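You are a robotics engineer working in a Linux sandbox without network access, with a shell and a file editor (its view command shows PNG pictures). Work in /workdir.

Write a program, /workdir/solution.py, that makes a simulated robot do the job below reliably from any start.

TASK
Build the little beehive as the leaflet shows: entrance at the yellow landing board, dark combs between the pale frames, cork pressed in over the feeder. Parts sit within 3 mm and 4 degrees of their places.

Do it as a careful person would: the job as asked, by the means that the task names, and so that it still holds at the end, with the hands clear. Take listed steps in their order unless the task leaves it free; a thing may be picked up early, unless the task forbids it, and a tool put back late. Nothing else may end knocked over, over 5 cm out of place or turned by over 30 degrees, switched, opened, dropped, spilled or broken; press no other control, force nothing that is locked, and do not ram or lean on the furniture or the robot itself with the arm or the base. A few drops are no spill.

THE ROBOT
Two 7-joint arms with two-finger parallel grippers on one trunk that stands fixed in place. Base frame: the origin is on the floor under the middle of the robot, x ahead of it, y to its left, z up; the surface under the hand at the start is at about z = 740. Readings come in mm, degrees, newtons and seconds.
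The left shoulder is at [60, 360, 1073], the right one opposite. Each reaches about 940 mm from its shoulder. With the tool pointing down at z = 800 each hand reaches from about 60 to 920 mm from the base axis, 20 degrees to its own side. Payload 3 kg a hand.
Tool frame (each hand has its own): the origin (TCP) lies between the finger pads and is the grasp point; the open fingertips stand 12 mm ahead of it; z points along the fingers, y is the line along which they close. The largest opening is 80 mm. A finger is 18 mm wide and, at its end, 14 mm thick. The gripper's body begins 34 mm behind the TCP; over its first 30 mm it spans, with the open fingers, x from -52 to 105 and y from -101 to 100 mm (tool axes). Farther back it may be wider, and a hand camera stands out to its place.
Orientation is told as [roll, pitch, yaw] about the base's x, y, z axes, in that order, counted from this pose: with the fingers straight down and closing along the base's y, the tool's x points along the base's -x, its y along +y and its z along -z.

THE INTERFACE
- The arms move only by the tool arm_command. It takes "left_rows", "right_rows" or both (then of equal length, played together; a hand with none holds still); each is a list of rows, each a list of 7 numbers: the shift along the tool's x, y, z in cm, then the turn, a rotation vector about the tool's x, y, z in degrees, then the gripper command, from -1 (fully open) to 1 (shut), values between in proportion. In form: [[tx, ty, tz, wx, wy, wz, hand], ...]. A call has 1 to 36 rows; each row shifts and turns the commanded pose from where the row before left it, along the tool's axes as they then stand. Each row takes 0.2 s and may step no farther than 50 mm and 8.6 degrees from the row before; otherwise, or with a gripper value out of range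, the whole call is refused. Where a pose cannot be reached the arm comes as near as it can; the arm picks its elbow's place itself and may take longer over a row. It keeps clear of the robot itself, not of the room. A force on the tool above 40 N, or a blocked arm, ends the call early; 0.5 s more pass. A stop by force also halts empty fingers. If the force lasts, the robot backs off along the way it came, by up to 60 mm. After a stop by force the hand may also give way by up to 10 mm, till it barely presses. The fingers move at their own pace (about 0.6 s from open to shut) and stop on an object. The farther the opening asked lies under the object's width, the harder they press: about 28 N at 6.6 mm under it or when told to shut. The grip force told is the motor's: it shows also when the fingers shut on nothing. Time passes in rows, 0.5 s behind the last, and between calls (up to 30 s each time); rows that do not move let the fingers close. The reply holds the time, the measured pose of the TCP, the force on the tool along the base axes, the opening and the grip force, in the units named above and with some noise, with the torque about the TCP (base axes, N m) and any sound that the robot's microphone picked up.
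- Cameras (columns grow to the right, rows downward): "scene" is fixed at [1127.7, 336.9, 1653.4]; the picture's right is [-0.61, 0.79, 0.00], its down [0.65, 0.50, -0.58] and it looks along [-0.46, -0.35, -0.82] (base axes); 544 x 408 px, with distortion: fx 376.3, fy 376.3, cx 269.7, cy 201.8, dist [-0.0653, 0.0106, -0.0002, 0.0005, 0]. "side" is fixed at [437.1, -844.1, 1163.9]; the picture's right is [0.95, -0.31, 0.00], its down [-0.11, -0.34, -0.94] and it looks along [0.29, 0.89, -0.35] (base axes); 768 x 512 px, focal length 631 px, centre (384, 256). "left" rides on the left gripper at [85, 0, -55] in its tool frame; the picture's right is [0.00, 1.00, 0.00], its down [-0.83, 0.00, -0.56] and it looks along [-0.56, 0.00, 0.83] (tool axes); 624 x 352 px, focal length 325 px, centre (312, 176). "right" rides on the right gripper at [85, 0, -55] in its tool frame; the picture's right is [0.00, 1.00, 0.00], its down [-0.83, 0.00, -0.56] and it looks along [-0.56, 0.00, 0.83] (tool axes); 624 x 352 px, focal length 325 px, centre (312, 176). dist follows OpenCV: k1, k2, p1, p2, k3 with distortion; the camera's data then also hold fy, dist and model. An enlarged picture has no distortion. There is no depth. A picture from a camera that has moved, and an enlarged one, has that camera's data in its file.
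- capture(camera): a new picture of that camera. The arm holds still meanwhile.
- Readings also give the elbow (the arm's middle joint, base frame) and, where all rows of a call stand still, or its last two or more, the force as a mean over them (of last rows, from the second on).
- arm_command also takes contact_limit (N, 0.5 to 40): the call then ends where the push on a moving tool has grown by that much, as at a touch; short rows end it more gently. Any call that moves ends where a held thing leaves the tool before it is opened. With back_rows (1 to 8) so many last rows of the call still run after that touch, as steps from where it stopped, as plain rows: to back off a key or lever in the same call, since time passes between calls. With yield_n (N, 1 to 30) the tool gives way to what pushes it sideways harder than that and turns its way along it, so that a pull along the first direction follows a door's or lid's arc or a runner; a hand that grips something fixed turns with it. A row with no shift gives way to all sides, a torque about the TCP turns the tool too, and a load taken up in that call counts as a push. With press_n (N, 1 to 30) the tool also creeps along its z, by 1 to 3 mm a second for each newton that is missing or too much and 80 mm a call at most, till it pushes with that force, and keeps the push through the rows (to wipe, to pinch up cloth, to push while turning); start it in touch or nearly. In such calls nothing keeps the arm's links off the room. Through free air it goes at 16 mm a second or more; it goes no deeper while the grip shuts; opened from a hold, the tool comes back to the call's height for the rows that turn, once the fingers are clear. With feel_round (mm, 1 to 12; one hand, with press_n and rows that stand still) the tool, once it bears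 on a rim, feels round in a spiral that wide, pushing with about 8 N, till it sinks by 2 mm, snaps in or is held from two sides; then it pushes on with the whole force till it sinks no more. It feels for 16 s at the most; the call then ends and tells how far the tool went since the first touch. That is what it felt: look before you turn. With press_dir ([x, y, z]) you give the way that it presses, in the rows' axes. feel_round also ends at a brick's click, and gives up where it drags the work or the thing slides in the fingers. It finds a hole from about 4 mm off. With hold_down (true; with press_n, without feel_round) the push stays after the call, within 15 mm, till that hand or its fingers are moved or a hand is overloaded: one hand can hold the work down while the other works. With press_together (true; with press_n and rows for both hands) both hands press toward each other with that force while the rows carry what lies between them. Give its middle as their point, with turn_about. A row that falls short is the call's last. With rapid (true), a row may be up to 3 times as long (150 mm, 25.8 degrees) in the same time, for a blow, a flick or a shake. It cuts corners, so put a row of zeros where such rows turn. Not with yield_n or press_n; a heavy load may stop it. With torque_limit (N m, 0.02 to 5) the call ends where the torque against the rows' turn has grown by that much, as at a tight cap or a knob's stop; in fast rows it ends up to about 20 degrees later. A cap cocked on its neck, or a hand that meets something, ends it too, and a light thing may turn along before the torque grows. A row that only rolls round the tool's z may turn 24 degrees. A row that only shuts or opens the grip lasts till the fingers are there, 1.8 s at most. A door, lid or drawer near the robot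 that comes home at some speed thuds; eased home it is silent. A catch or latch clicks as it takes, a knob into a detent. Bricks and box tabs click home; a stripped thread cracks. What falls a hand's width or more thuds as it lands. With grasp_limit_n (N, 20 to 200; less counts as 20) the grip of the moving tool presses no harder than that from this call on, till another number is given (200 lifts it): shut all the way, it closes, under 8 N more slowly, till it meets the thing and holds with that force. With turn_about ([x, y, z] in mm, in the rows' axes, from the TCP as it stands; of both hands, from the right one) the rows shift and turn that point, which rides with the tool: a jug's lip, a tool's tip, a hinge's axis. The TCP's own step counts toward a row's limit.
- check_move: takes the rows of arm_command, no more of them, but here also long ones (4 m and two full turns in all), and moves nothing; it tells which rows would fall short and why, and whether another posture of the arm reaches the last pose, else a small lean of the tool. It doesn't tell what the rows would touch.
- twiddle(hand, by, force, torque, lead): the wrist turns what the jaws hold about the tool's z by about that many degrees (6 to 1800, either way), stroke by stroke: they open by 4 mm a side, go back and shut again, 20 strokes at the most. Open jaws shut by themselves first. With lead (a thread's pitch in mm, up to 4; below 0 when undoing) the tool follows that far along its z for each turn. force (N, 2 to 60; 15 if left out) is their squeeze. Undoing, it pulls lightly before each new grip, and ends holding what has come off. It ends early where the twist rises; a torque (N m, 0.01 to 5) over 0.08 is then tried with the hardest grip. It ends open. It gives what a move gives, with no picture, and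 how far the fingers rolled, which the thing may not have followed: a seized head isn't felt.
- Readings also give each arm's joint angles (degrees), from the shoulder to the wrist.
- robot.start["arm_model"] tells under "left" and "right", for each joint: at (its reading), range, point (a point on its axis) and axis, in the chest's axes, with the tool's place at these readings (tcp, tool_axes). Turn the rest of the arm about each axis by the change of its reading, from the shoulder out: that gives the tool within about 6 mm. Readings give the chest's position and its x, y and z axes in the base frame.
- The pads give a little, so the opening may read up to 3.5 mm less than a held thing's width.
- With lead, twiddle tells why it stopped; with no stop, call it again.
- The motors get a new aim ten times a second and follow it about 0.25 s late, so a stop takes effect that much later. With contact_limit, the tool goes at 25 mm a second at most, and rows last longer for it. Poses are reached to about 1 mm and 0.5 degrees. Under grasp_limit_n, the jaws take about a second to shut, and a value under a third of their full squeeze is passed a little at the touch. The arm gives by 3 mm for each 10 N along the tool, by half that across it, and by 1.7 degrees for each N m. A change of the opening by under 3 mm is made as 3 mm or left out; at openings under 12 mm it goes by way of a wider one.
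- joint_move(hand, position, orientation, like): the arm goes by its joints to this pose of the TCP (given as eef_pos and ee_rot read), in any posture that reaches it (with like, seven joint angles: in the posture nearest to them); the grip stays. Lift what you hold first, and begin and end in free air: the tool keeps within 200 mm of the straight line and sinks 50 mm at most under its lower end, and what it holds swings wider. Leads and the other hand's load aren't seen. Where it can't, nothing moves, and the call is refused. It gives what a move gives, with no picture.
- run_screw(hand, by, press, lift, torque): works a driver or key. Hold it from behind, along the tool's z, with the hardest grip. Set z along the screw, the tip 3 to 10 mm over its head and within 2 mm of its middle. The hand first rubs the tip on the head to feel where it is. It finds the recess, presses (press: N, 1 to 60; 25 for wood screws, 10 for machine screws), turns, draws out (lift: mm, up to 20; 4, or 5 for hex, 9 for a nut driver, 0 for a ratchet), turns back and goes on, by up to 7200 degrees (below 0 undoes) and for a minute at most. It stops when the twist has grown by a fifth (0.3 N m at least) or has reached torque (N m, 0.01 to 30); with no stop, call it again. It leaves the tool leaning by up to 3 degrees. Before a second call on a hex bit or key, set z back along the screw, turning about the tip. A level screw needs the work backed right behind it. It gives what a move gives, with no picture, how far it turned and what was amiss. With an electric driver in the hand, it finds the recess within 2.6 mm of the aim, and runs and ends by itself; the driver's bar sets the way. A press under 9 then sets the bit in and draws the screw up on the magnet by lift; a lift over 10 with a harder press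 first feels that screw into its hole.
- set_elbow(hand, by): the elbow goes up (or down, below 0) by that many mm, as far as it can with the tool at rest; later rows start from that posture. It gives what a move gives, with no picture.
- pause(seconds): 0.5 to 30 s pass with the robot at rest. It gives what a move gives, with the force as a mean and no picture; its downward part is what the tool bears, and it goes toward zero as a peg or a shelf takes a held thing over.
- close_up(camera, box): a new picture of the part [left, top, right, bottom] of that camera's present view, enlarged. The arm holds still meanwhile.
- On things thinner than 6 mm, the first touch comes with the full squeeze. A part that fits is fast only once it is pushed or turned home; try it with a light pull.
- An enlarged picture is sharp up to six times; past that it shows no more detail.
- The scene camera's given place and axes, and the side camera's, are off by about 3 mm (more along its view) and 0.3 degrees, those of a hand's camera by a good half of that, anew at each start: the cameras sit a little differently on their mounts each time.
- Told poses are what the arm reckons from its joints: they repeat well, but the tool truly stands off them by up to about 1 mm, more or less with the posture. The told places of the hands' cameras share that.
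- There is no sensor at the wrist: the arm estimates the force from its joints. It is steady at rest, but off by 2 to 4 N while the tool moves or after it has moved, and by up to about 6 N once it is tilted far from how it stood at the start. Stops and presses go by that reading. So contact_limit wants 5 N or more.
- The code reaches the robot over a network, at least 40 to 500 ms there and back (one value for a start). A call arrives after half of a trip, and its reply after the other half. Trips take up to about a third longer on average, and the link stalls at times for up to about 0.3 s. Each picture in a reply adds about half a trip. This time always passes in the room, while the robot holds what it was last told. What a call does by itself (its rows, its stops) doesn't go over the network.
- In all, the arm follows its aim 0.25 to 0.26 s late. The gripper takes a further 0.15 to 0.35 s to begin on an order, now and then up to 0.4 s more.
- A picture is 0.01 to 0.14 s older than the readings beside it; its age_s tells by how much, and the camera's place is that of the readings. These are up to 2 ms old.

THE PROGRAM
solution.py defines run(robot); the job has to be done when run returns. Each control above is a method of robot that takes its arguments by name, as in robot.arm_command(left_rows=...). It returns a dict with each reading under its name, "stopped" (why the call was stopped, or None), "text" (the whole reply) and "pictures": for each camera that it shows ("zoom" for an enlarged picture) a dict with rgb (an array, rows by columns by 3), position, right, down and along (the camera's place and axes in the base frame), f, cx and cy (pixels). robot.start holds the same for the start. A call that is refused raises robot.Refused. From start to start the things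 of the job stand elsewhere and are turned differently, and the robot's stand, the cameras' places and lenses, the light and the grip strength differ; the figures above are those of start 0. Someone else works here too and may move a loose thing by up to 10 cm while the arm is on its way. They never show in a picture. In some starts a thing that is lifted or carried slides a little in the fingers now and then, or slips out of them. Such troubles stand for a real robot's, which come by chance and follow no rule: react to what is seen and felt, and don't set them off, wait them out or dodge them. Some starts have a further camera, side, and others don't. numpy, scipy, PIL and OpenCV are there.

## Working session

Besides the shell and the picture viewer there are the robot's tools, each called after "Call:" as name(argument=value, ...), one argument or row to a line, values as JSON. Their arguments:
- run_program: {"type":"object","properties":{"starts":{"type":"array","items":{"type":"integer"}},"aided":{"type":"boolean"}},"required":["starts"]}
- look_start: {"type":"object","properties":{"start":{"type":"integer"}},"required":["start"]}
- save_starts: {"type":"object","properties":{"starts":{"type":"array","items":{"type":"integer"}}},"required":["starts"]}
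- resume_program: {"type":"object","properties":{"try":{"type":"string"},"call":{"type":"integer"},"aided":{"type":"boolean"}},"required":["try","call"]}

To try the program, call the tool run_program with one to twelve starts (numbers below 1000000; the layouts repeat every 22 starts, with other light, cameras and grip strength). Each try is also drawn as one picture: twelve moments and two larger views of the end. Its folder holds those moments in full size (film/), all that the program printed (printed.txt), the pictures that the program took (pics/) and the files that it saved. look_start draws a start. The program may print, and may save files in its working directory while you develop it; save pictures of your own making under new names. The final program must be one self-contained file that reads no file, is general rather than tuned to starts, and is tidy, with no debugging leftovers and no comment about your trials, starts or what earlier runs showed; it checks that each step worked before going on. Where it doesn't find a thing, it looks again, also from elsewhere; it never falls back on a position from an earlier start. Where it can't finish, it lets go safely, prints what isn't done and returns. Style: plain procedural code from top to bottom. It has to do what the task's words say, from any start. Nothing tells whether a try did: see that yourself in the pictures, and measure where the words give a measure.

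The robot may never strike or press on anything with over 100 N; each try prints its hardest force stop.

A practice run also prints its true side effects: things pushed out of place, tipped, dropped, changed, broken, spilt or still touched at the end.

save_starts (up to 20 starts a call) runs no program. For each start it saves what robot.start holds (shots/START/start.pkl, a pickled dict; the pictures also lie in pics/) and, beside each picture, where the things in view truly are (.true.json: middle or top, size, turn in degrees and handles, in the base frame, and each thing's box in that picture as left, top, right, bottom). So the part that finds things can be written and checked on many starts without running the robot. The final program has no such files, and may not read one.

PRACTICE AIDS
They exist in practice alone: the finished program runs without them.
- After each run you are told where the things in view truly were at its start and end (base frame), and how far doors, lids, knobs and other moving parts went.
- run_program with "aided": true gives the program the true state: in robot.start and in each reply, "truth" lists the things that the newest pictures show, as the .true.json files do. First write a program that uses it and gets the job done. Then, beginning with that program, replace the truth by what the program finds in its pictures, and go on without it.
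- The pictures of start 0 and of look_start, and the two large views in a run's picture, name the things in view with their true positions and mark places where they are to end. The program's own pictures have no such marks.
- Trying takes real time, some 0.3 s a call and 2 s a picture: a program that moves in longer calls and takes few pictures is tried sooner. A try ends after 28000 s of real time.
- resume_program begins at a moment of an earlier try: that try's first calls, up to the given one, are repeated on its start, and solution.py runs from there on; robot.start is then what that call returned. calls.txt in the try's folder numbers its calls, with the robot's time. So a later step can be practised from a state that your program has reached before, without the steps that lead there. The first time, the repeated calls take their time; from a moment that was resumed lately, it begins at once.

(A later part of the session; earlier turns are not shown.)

```bash
cd /workdir && wc -l src/*.py solution.py && cat build.sh && cat src/1_head.py src/2_shapes.py
```

```text
   64 src/1_head.py
  171 src/2_shapes.py
  196 src/3_vision.py
  170 src/4_motion.py
  473 src/5_steps.py
   44 src/9_dev.py
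 1118 solution.py
 2236 total
cat src/1_head.py src/2_shapes.py src/3_vision.py src/4_motion.py src/5_steps.py src/9_dev.py > solution.py; python3 -c "import solution"
"""Builds the little beehive: walls, frames, inner cover, cork and roof, in the leaflet's order.

Parts are found by matching their edges and colours in the hand cameras' pictures. The hive
floor is first drawn near enough for an upright hand to reach all of it.
Lengths are in mm and angles in degrees; poses are 4 x 4 matrices in the base frame.
"""
import cv2
import numpy as np
from numpy.linalg import inv, norm
from scipy.spatial.transform import Rotation

TABLE = 740.0
TABLE_X, TABLE_Y = (530.0, 1280.0), (-700.0, 700.0)


# ---------------------------------------------------------------- poses

def pose(place=(0, 0, 0), roll=0.0, pitch=0.0, yaw=0.0):
    T = np.eye(4)
    T[:3, :3] = Rotation.from_euler("xyz", [roll, pitch, yaw], degrees=True).as_matrix()
    T[:3, 3] = place
    return T


def shift(x=0.0, y=0.0, z=0.0):
    return pose((x, y, z))


def twist(step):
    """The pose(s) given by a shift and a rotation vector."""
    step = np.asarray(step, float)
    T = np.tile(np.eye(4), step.shape[:-1] + (1, 1))
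    T[..., :3, :3] = Rotation.from_rotvec(step[..., 3:], degrees=True).as_matrix()
    T[..., :3, 3] = step[..., :3]
    return T


def untwist(T):
    return np.r_[T[:3, 3], Rotation.from_matrix(T[:3, :3]).as_rotvec(degrees=True)]


def apart(A, B):
    """The distance and the angle between two poses."""
    step = untwist(inv(A) @ B)
    return norm(step[:3]), norm(step[3:])


def apply(T, points):
    return np.asarray(points, float) @ np.swapaxes(T[..., :3, :3], -1, -2) + (
        T[..., None, :3, 3] if T.ndim == 3 else T[:3, 3])


def heading(T):
    return np.degrees(np.arctan2(T[1, 0], T[0, 0]))


def wrap(angle, middle=0.0):
    return (angle - middle + 180) % 360 - 180 + middle


def grid(*axes):
    return np.stack(np.meshgrid(*axes, indexing="ij"), -1).reshape(-1, len(axes)).astype(float)


# ---------------------------------------------------------------- the parts' shapes

# Colours as log(red / green), log(blue / green), log(green), each channel raised by 20.
BLUE, YELLOW, GREEN = (-0.25, 0.10, 5.18), (0.18, -0.83, 5.25), (-0.24, -0.20, 4.93)
ORANGE, PALE, WHITE = (0.30, -0.44, 5.00), (0.13, -0.28, 5.33), (0.01, -0.04, 5.52)
TAN, CORK, BROWN = (0.13, -0.30, 5.12), (0.23, -0.36, 5.11), (0.36, -0.31, 4.54)
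LEMON, SHADED_BLUE = (0.13, -0.70, 5.40), (-0.27, 0.10, 4.90)


def prism(outline, low, high, axis=2):
    """An outline drawn out along an axis: its edges (top, bottom, sides) and bounding planes."""
    rings = np.zeros((2, len(outline), 3))
    rings[:, :, [k for k in range(3) if k != axis]] = outline
    rings[:, :, axis] = [[low], [high]]
    after = np.roll(rings, -1, axis=1)
    way = np.eye(3)[axis]
    normals = np.cross(after[0] - rings[0], way)
    normals /= norm(normals, axis=1, keepdims=True)
    normals *= np.sign(((rings[0] - rings[0].mean(0)) * normals).sum(1))[:, None]
    planes = np.r_[np.c_[normals, (normals * rings[0]).sum(1)], [[*way, high], [*-way, -low]]]
    return {"top": np.stack([rings[1], after[1]], 1), "bottom": np.stack([rings[0], after[0]], 1),
            "sides": np.stack([rings[0], rings[1]], 1), "planes": planes}


def box(x, y, z):
    return prism([(x[0], y[0]), (x[1], y[0]), (x[1], y[1]), (x[0], y[1])], min(z), max(z))


def both(half):
    return -half, half


def ring(radius, x=0.0, sides=20):
    angles = np.arange(sides) * 2 * np.pi / sides
    return np.c_[x + radius * np.cos(angles), radius * np.sin(angles)]


def all_edges(pieces):
    return [piece[kind] for piece in pieces for kind in ("top", "bottom", "sides")]


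def spots(colour, xs, ys, zs):
    return [(point, colour) for point in grid(xs, ys, zs)]


def shape(edges, solids, coloured):
    """Points along the edges with their directions, the convex solids, and spots of known colour."""
    points, ways = [], []
    for a, b in np.concatenate(edges):
        count = max(1, round(0.8 * norm(b - a) ** 0.72))
        points += [a + (b - a) * (k + 0.5) / count for k in range(count)]
        ways += [(b - a) / norm(b - a)] * count
    corners = np.concatenate(all_edges(solids)).reshape(-1, 3)
    return {"points": np.array(points), "ways": np.array(ways),
            "solids": [solid["planes"] for solid in solids],
            "bounds": np.array([corners.min(0), corners.max(0)]),
            "spots": np.array([spot for spot, _ in coloured]),
            "colours": np.array([colour for _, colour in coloured])}


def floor_shape():
    """Origin under the middle of the box, x away from the landing board."""
    solids = [box(both(107), both(77), (9.5, 19)), box((-145, -107), both(45), (10.5, 18.5))]
    edges = all_edges(solids)
    post = np.array([(0, 0), (24, 0), (24, 5.9), (18, 5.9), (18, 16.1), (24, 16.1),
                     (24, 24), (16.1, 24), (16.1, 18), (5.9, 18), (5.9, 24), (0, 24)])
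    cores = np.array([[(0, 18), (0, 18)], [(0, 24), (0, 5.9)], [(0, 5.9), (0, 24)], [(16.1, 24), (16.1, 24)]])
    for sx, sy in grid((-1, 1), (-1, 1)):
        outline = prism(((107, 77) - post) * (sx, sy), 19, 125)
        edges += [outline["top"], outline["sides"]]
        solids += [box(sx * (107 - x), sy * (77 - y), (0, 125)) for x, y in cores]
    return shape(edges, solids, spots(YELLOW, [-126], [0, -32, 32], [18.5])
                 + spots(ORANGE, [-98, 98], [-68, 68], [125]) + spots(ORANGE, [-70, 0, 70], [-50, 50], [19]))


def long_wall_shape():
    """Origin in the middle of the top edge, as for all walls and frames; the rail is on the +y side."""
    solids = [box(both(88.5), both(4.5), (-105, 0)), box(both(81.6), (4.5, 11.5), (-31, -19))]
    for k in range(6):
        a, b = max(-81.6, (k - 3) * 32 + 8.7), min(81.6, (k - 2) * 32 - 8.7)
        solids.append(prism([(a, -19), (b, -19), (b, -12), (b - 3, -9), (a + 3, -9), (a, -12)], 4.5, 11.5, 1))
    return shape(all_edges(solids), solids, spots(BLUE, [0, -82, -55, -28, 28, 55, 82], [0], [0])
                 + spots(TAN, [-48, -16, 16, 48], [8.5], [-9]) + spots(SHADED_BLUE, [-64, -22, 22, 64], [-4.5], [-22]))


def short_wall_shape(colour):
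    solids = [box(both(58.5), both(4.5), (-105, 0))]
    return shape(all_edges(solids), solids, spots(colour, [0, -53, -35, -18, 18, 35, 53], [0], [0]))


def frame_shape(label):
    solids = [box(both(60.5), both(8), (-10, 0)), box((44, 50), both(7.8), (-89, -10)),
              box((-50, -44), both(7.8), (-89, -10))]
    edges = all_edges(solids) + [box(both(20), both(6), (-1, 0))["top"]]
    return shape(edges, solids + [box(both(50), both(2), (-89, -10))],
                 spots(label, [0, -14, -7, 7, 14], [0], [0]) + spots(PALE, [-54, -40, -27, 27, 40, 54], [0], [0]))


def feeder_shape():
    solids = [box((20, 60.5), both(8), (-10, 0)), box((-60.5, -20), both(8), (-10, 0)),
              box(both(49.5), both(12), (-89, -10)),
              box(both(24), (8, 11.6), (-10, 0)), box(both(24), (-11.6, -8), (-10, 0))]
    return shape(all_edges(solids), solids, spots(WHITE, [40, 54, 27, -27, -40, -54], [0], [0]))


def cover_shape():
    """Origin under the middle, x toward the hole."""
    plate, plug = box(both(107), both(77), (6, 12)), box(both(82), both(60), (0, 6))
    neck, knob, crown = prism(ring(9), 12, 21), prism(ring(13), 21, 32), prism(ring(11), 32, 34)
    edges = all_edges([plate]) + [knob["top"], knob["bottom"], prism(ring(9.5, 64), 0, 12)["top"]]
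    return shape(edges, [plate, plug, neck, knob, crown], spots(BROWN, [0], [0], [34])
                 + spots(PALE, [-98, -35, 35, 98], [-68, 68], [12]) + spots(PALE, [-64], [0, -4, 4], [12]))


def cork_shape():
    head, shaft = prism(ring(15), 12.3, 24), prism(ring(9), 0, 12.3)
    return shape([head["top"], head["bottom"], shaft["bottom"]], [head, shaft],
                 spots(CORK, [0, -8, 8], [0, -8, 8], [25]))


def roof_shape():
    """Origin under the middle, level with the skirt's lower edge, x along the ridge."""
    solids = [box(both(123.5), both(8), (63, 81)),
              prism([(-86.2, 0), (86.2, 0), (86.2, 35.5), (0, 61), (-86.2, 35.5)], -116.4, 116.4, 0)]
    solids += [prism([(0, 64.8), (s * 95, 36.9), (s * 95, 33), (0, 61)], -124, 124, 0) for s in (-1, 1)]
    return shape(all_edges(solids), solids, spots(ORANGE, [0, -112, 112], [0], [81])
                 + spots(GREEN, [-112, 0, 112], [-84, 84], [40]))


def stand_shape(width, length):
    solids = [box(both(width / 2), both(length / 2), (0, 27))]
    return shape(all_edges(solids), solids, [])


SHAPES = {"floor": floor_shape(), "long wall": long_wall_shape(), "entrance wall": short_wall_shape(YELLOW),
          "vent wall": short_wall_shape(BLUE), "feeder": feeder_shape(), "comb": frame_shape(BROWN),
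          "pale frame": frame_shape(LEMON), "cover": cover_shape(), "cork": cork_shape(), "roof": roof_shape(),
          "wall stand": stand_shape(110, 200), "frame stand": stand_shape(80, 244)}

# How high over the table each part's origin is while the part waits (walls and frames in their stands).
WAITING = {"floor": 0, "cover": 0, "cork": 0, "roof": 0, "long wall": 115, "entrance wall": 115,
           "vent wall": 115, "feeder": 99, "comb": 99, "pale frame": 99}


def kind(name):
    return name.rstrip("12 ")


def shape_of(name):
    return SHAPES[kind(name)]


def hidden(points, eye, solids):
    """Which of the points lie in or behind one of the solids, seen from the eye."""
    covered = np.zeros(len(points), bool)
    for planes in solids:
        out_point = points @ planes[:, :3].T - planes[:, 3] + 0.15
        out_eye = planes[:, :3] @ eye - planes[:, 3] + 0.15
        cut = out_point / np.where(out_point == out_eye, 1e-9, out_point - out_eye)
        enter = np.where(out_point > 0, np.where(out_eye > 0, 2, cut), 0).max(1)
        leave = np.where((out_point <= 0) & (out_eye > 0), cut, 1).min(1)
        covered |= enter < leave
    return covered


def finger_solids(opening):
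    half = opening / 2 + 0.5
    return [box(both(x), (s * half, s * (half + y)), z)["planes"] for s in (-1, 1)
            for x, y, z in ((10, 14.5, (-9, 13)), (12, 28, (-36, -9)))]
```

```bash
cd /workdir && cat src/3_vision.py
```

```text
# ---------------------------------------------------------------- seeing

places = {}   # part -> its pose, as last seen
hands = {}    # side -> what is known of that hand

ON_TABLE = np.array([20, 20, 0.15, 0.03, 0.03, 10])    # how far a fit may move a part, in the part's axes
IN_STAND = np.array([20, 20, 0.3, 0.5, 0.1, 10])
LOOSE = np.array([20, 20, 8, 4, 4, 10])
MOUNT_DOUBT = np.array([2, 2, 4, 0.25, 0.25, 0.25])


def view_of(picture, side):
    """A hand camera's picture, made ready for matching."""
    told = np.eye(4)
    axes = np.c_[picture["right"], picture["down"], picture["along"]]
    told[:3, :3], told[:3, 3] = Rotation.from_matrix(axes).as_matrix(), picture["position"]
    image = np.log(cv2.GaussianBlur(picture["rgb"].astype(np.float32), (0, 0), 0.7) + 20)
    dx, dy = (cv2.Sobel(image, -1, *order, scale=1 / 8) for order in ((1, 0), (0, 1)))
    slopes = np.array([norm(dx * np.cos(a) + dy * np.sin(a), axis=2) for a in np.arange(8) * np.pi / 8])
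    lines = np.clip((slopes - np.roll(slopes, 4, 0) - 0.008) / 0.04, 0, 1).astype(np.float32)
    hand = hands[side]
    return {"side": side, "told": told, "f": picture["f"], "centre": np.array([picture["cx"], picture["cy"]]) - 0.5,
            "image": image, "lines": np.array([cv2.GaussianBlur(line, (0, 0), 1.3) for line in lines]),
            "colours": np.dstack([image[..., 0] - image[..., 1], image[..., 2] - image[..., 1], image[..., 1]]),
            "tool": hand["tool"], "fingers": finger_solids(hand["opening"])}


def camera(view):
    return view["told"] @ twist(hands[view["side"]]["mount"])


def pixels(view, points):
    """Where points given in the camera's axes show."""
    return view["centre"] + view["f"] * points[..., :2] / np.maximum(points[..., 2:], 1)


def nearest_pixels(view, at):
    """Rows and columns at these picture positions, and whether they lie in the picture."""
    rows, columns = view["image"].shape[:2]
    inside = (at[..., 0] > 3) & (at[..., 0] < columns - 4) & (at[..., 1] > 3) & (at[..., 1] < rows - 4)
    at = np.where(inside[..., None], at + 0.5, 0).astype(int)
    return at[..., 1], at[..., 0], inside


def in_sight(view, name, T, points):
    """Which of a part's points the camera sees, with the part at T."""
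    eye = camera(view)
    seen = nearest_pixels(view, pixels(view, apply(inv(eye) @ T, points)))[2]
    blockers = [(T, shape_of(name)["solids"]), (view["tool"], view["fingers"])]
    blockers += [(place, shape_of(other)["solids"]) for other, place in places.items() if other != name]
    for place, solids in blockers:
        back = inv(place)
        seen[seen] = ~hidden(apply(back @ T, points[seen]), (back @ eye)[:3, 3], solids)
    return seen


def colour_match(view, points, colours):
    rows, columns, inside = nearest_pixels(view, pixels(view, points))
    misfit = (((view["colours"][rows, columns] - colours) / (0.055, 0.06, 0.22)) ** 2).sum(-1)
    return np.where(inside, 1 / (1 + (misfit / 4) ** 2), 0.3)


def edge_match(view, poses, points, ways):
    """For each pose, how well edges run through the points in the given ways."""
    poses = inv(camera(view)) @ poses
    at = pixels(view, apply(poses, points))
    along = pixels(view, apply(poses, points + ways)) - at
    across = np.round(np.arctan2(along[..., 0], -along[..., 1]) * 8 / np.pi).astype(int) % 8
    rows, columns, inside = nearest_pixels(view, at)
    return np.where(inside, view["lines"][across, rows, columns], 0.2).mean(-1)


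def find_edges(view, name, T, reach):
    """For a part's edge points in sight: the nearest edge in the picture, within about reach pixels."""
    model = shape_of(name)
    seen = in_sight(view, name, T, model["points"])
    points, to_camera = model["points"][seen], inv(camera(view)) @ T
    if len(points) == 0:
        return points, np.zeros((0, 2)), np.zeros((0, 2)), np.zeros(0)
    at = pixels(view, apply(to_camera, points))
    along = pixels(view, apply(to_camera, points + model["ways"][seen])) - at
    along /= norm(along, axis=1, keepdims=True) + 1e-9
    across = along[:, ::-1] * (1, -1)
    steps = np.arange(-int(reach) - 3, int(reach) + 4)
    profile = 0
    for k in range(-2, 3):
        line = ((at + k * along)[:, None] + steps[:, None] * across[:, None]).astype(np.float32)
        profile += cv2.remap(view["image"], line, None, cv2.INTER_LINEAR, borderMode=cv2.BORDER_REPLICATE) / 5
    slope = norm(profile[:, 2:] - profile[:, :-2], axis=2)
    before, here, after = slope[:, :-2], slope[:, 1:-1], slope[:, 2:]
    merit = ((here >= before) & (here > after)) * np.minimum(here, 0.3) * np.exp(-(steps[2:-2] / reach) ** 2)
    best = np.arange(len(points)), merit.argmax(1)
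    offset = steps[2:-2][best[1]] + (0.5 * (before - after) / np.minimum(before - 2 * here + after, -1e-6))[best]
    found = merit[best] > 0
    weight = np.clip((here[best] - 0.03) / 0.1, 0, 1) * found
    return points, at + (offset * found)[:, None] * across, across, weight


def fit(name, T, views, doubt, reaches=(7, 5, 3.5, 2.5, 2, 1.5, 1.5), calibrate=False):
    """Lays a part's edges on those of the pictures, from T on. Gives its pose and the share of edges matched.

    With calibrate, the place of the camera on its hand is fitted along with it.
    """
    hand = hands[views[0]["side"]]
    free = 12 if calibrate else 6
    state = np.r_[np.zeros(6), hand["mount"]]
    stiffness = 1 / np.r_[doubt, MOUNT_DOUBT][:free] ** 2
    for reach in reaches:
        matches = [find_edges(view, name, T @ twist(state[:6]), reach * (view["f"] / 325) ** 0.5) for view in views]

        def misses(x):
            part, mount = T @ twist(x[:6]), twist(x[6:])
            return np.concatenate([
                ((pixels(view, apply(inv(view["told"] @ mount) @ part, points)) - at) * across).sum(1)
                / (view["f"] / 325) ** 0.5 for view, (points, at, across, _) in zip(views, matches)])

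        weights = np.concatenate([match[3] for match in matches])
        if len(weights) < 12:
            return T, 0.0
        miss = misses(state)
        slopes = np.stack([(misses(state + 1e-3 * unit) - miss) / 1e-3 for unit in np.eye(12)[:free]], 1)
        step = np.zeros(free)
        for _ in range(6):
            trust = weights / (1 + ((miss + slopes @ step) * 3 / reach) ** 2) ** 2 / 2
            step = np.linalg.solve(slopes.T @ (trust[:, None] * slopes) + np.diag(stiffness),
                                   -slopes.T @ (trust * miss) - stiffness * state[:free])
        state[:free] += step
        hand["mount"] = state[6:].copy()
    return T @ twist(state[:6]), float(np.mean((weights > 0.1) & (abs(misses(state)) < 1.0)))


def colour_share(name, T, view):
    """How well the part's spots in sight have their colours."""
    model = shape_of(name)
    seen = in_sight(view, name, T, model["spots"])
    if not seen.any():
        return 0.5
    return colour_match(view, apply(inv(camera(view)) @ T, model["spots"][seen]), model["colours"][seen]).mean()


def taken(name, T):
    """Whether another part is known to be where this one would be."""
    middle = apply(T, shape_of(name)["bounds"].mean(0))
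    return any((planes[:, :3] @ apply(inv(place), middle) - planes[:, 3]).max() < 4
               for other, place in places.items() if other != name for planes in shape_of(other)["solids"])


def search(name, view, rest, doubt, near=None):
    """Looks all over a picture for a part that rests as in the pose rest, but anywhere and turned anyhow."""
    model = shape_of(name)
    overhead = apply(inv(rest), (0, 0, 5000))
    on_top = ~np.any([hidden(model["spots"], eye, model["solids"])
                      for eye in apply(inv(rest), grid(both(600), both(600), [5000]))], axis=0)
    marks, colours = apply(rest, model["spots"][on_top]), model["colours"][on_top]
    outline = np.flatnonzero(~hidden(model["points"], overhead, model["solids"]))
    outline = outline[apply(rest, model["points"][outline])[:, 2] > marks[:, 2].min() - 3]
    outline = outline[::max(1, len(outline) // 120)]
    to_camera = inv(camera(view))

    anchors = grid(np.arange(TABLE_X[0], 1000, 2.5), np.arange(*TABLE_Y, 2.5), [marks[0, 2]])
    if near is not None:
        anchors = anchors[norm(anchors[:, :2] - near[:2, 3], axis=1) < 280]
    anchors = anchors[colour_match(view, apply(to_camera, anchors), colours[0]) > 0.4]
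    anchors = anchors[::max(1, round(len(anchors) / 5000))]
    if len(anchors) == 0:
        return None, 0.0
    span = norm(marks[:, :2] - marks[0, :2], axis=1).max()
    poses, scores = [], []
    for yaw in np.arange(0, 360, 360 / round(span * 1.3)):
        turn = pose(yaw=yaw)
        origins = anchors - apply(turn, marks[0])
        score = colour_match(view, apply(to_camera, origins[:, None] + apply(turn, marks)), colours).mean(1)
        best = np.argsort(-score)[:600]
        poses.append(twist(np.c_[origins[best], np.zeros((len(best), 3))]) @ turn @ rest)
        scores.append(score[best])
    poses, scores = np.concatenate(poses), np.concatenate(scores)
    best = np.argsort(-scores)[:12000]
    poses = poses[best]
    scores = scores[best] * edge_match(view, poses, model["points"][outline], model["ways"][outline])

    found, merit, fits = None, 0.0, 0
    while fits < 5 and scores.max() > 0.1:
        guess = poses[scores.argmax()]
        like = norm(poses[:, :3, 3] - guess[:3, 3], axis=1) < 8
        if span > 30:
            like &= (poses[:, :3, :3] * guess[:3, :3]).sum((1, 2)) > 2.9
        scores[like] = 0
        if not taken(name, guess):
            fits += 1
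            T, share = fit(name, guess, [view], doubt)
            share *= colour_share(name, T, view) ** 0.7
            if share > merit and not taken(name, T):
                found, merit = T, share
    return found, merit
```

```bash
cd /workdir && cat src/4_motion.py src/9_dev.py
```

```text
# ---------------------------------------------------------------- moving

class Setback(Exception):
    """A step did not work out."""


DOWN = np.diag([-1.0, 1.0, -1.0, 1.0])      # the tool with its fingers straight down
SIGN = {"left": 1, "right": -1}
OTHER = {"left": "right", "right": "left"}
CLEAR_Z = TABLE + 240                       # at this height the tool, and what it carries, passes over everything
LONGEST = 716.0                             # the arm from shoulder to wrist, stretched as far as is sound


def shoulder(side):
    return np.array([60.0, 360.0 * SIGN[side], 1073.0])


def stretch(side, T):
    """How far the wrist is from the shoulder with the tool at T."""
    way = apply(T, (0, 0, -207)) - shoulder(side)
    along = way @ T[:3, 2]
    return np.hypot(along, norm(way - along * T[:3, 2]) - 88)


def drawn_in(side, T, limit=LONGEST - 4):
    """T, drawn toward the shoulder as far as is needed to reach it."""
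    way = (shoulder(side) - T[:3, 3]) * (1, 1, 0)
    for back in range(0, 400, 2):
        nearer = shift(*way / norm(way) * back) @ T
        if stretch(side, nearer) <= limit:
            break
    return nearer


def bearing(side, T):
    way = T[:3, 3] - shoulder(side)
    return np.degrees(np.arctan2(way[1], way[0]))


def wrist_turn(side, T):
    """How far the last joint stands from the middle of its range, about, with the tool at T."""
    return wrap(heading(T @ DOWN) - bearing(side, T) + 45 * SIGN[side])


def note(reply):
    """Takes over the readings of a reply."""
    for side, hand in hands.items():
        if side + "_eef_pos" in reply:
            hand["tool"] = pose(reply[side + "_eef_pos"], *reply[side + "_ee_rot"]) @ DOWN
            hand["opening"] = reply[side + "_gripper_width"]
            hand["force"] = np.array(reply[side + "_contact_force"])
            if hand["holds"]:
                places[hand["holds"]] = hand["tool"] @ hand["held"]
    return reply


def follow(robot, side, path, **options):
    """Runs the tool through the poses, one a row. Tells whether it went through without a stop."""
    hand = hands[side]
    for first in range(0, len(path), 36):
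        rows = []
        for T in path[first:first + 36]:
            step = untwist(inv(hand["aim"]) @ T)
            rows.append([*map(float, step[:3] / 10), *map(float, step[3:]), hand["grip"]])
            hand["aim"] = T
        reply = note(robot.arm_command(**{side + "_rows": rows}, **options))
        distance, angle = apart(hand["aim"], hand["tool"])
        trace("follow", side, reply, len(rows))
        if reply["stopped"] or distance > 6 or angle > 2.5:
            hand["aim"] = hand["tool"]
        if hand["holds"] and hand["opening"] < hand["width"] - 5:
            name, hand["holds"] = hand["holds"], None
            raise Setback(f"the {name} slipped out of the fingers")
        if reply["stopped"] or distance > 6 or angle > 2.5:
            return False
    return True


def line(A, B, step=40.0, turn=7.5):
    """Poses from A to B, at most step and turn apart, with a gentle start and end."""
    distance, angle = apart(A, B)
    count = max(distance / step, angle / turn, 1e-6)
    shares = np.ones(int(np.ceil(count)))
    if count > 1.5 and step > 12:
        shares = np.r_[0.3, 0.7, shares[1:], 0.7, 0.3]
    spin = untwist(inv(A) @ B)[3:]
    return [shift(*(B - A)[:3, 3] * s) @ A @ twist(np.r_[0, 0, 0, spin * s]) for s in np.cumsum(shares) / shares.sum()]


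def move(robot, side, *stops, step=40.0, rest=1, **options):
    """Moves in straight lines through the stops and rests at the last. Tells whether it got there."""
    path = [hands[side]["aim"]]
    for T in stops:
        path += line(path[-1], T, step)
    return follow(robot, side, path[1:] + path[-1:] * rest, **options)


def raised(T, height):
    return shift(z=max(0.0, height - T[2, 3])) @ T


def swing(side, A, B):
    """Poses from A to B that turn the hand the way round that the wrist allows."""
    turn = wrist_turn(side, B) + bearing(side, B) - wrist_turn(side, A) - bearing(side, A)
    unturned = B.copy()
    unturned[:3, :3] = pose(yaw=-turn)[:3, :3] @ B[:3, :3]
    distance, lean = apart(A, unturned)
    count = int(np.ceil(max(distance / 42, (abs(turn) + lean) / 8, 1e-6)))
    shares = np.r_[0.3, 0.7, np.ones(count - 1), 0.7, 0.3] if count > 1 else np.ones(1)
    spin, path = untwist(inv(A) @ unturned)[3:], []
    for s in np.cumsum(shares) / shares.sum():
        T = pose(yaw=turn * s) @ A @ twist(np.r_[0, 0, 0, spin * s])
        T[:3, 3] = A[:3, 3] + (B - A)[:3, 3] * s
        path.append(T)
    return path


def travel(robot, side, goal, height=CLEAR_Z):
    """Goes up, over and down to the goal."""
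    hand = hands[side]
    start = hand["aim"]
    if norm((goal - start)[:2, 3]) < 12 and apart(start, goal)[1] < 5:
        path = line(start, goal)
    else:
        up, over = drawn_in(side, raised(start, height), LONGEST), drawn_in(side, raised(goal, height), LONGEST)
        path = line(start, up) + swing(side, up, over) + line(over, goal)
    if not follow(robot, side, path + [goal]):
        raise Setback(f"the {side} arm did not get where it was sent")
    hand["aim"] = hand["aim"] @ twist(0.3 * untwist(inv(hand["aim"]) @ hand["tool"]))


def stand_back(robot, side):
    travel(robot, side, pose((470, 520 * SIGN[side], 1130)) @ DOWN)


def set_opening(robot, side, width):
    hands[side]["grip"] = float(1 - width / 40)
    follow(robot, side, [hands[side]["aim"]])


def look(robot, side):
    return view_of(note(robot.capture(camera=side))["pictures"][side], side)


def viewpoint(side, target, distance, yaw, slant=25.0):
    """The tool pose from which the camera has the target in full view, slant degrees from straight down."""
    T = pose(target, pitch=25 - slant, yaw=yaw) @ DOWN
    return drawn_in(side, T @ shift(-85 + 0.42 * distance, 0, 55 - 0.91 * distance), LONGEST - 15)


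def gap(points, ignore=()):
    """For each point, how far it is at least from the table's parts."""
    least = np.full(points.shape[:-1], 1000.0)
    for name, place in places.items():
        if name not in ignore:
            local = apply(inv(place), points.reshape(-1, 3))
            for planes in shape_of(name)["solids"]:
                least = np.minimum(least, (local @ planes[:, :3].T - planes[:, 3]).max(1).reshape(least.shape))
    return least


def hand_points(opening):
    """Points on the fingers and on the gripper's body, in the tool's axes."""
    half = opening / 2
    return np.r_[grid(both(9), [-half - 14, -half, half, half + 14], [12, 0, -10]),
                 grid(both(11), both(half + 24), [-22]),
                 grid(np.linspace(-52, 105, 12), np.linspace(-101, 101, 15), [-34, -64, -100]),
                 grid(np.linspace(-70, 70, 7), np.linspace(-70, 70, 7), [-140, -190])]




CALLS = [0]


def trace(tag, *args):
    def show(a):
        if isinstance(a, np.ndarray) and a.shape == (4, 4):
            return str(np.r_[a[:3, 3], Rotation.from_matrix(a[:3, :3]).as_euler("xyz", degrees=True)].round(2))
        if isinstance(a, (np.ndarray, list)):
            return str(np.round(a, 2))
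        return f"{a:.2f}" if isinstance(a, float) else str(a)
    np.set_printoptions(suppress=True, linewidth=200)
    if tag == "follow":
        side, reply, n = args
        h = hands[side]
        sound = [l for l in reply["text"].split("\n") if "sound" in l or "heard" in l]
        print(f"  #{CALLS[0]} t{reply['time']} {side[0]} n{n}", show(h["tool"] @ DOWN), "err", untwist(inv(h["aim"]) @ h["tool"]).round(1),
              "F", h["force"], "w", h["opening"], (reply["stopped"] or "")[:110], *sound)
    else:
        print(f"#{CALLS[0]}", tag, *map(show, args))


class Counted:
    def __init__(self, robot):
        self.robot = robot

    def __getattr__(self, name):
        a = getattr(self.robot, name)
        if name in ("start", "Refused"):
            return a

        def call(**kw):
            r = a(**kw)
            CALLS[0] += 1
            return r
        return call


_run = run


def run(robot):
    _run(Counted(robot))
```

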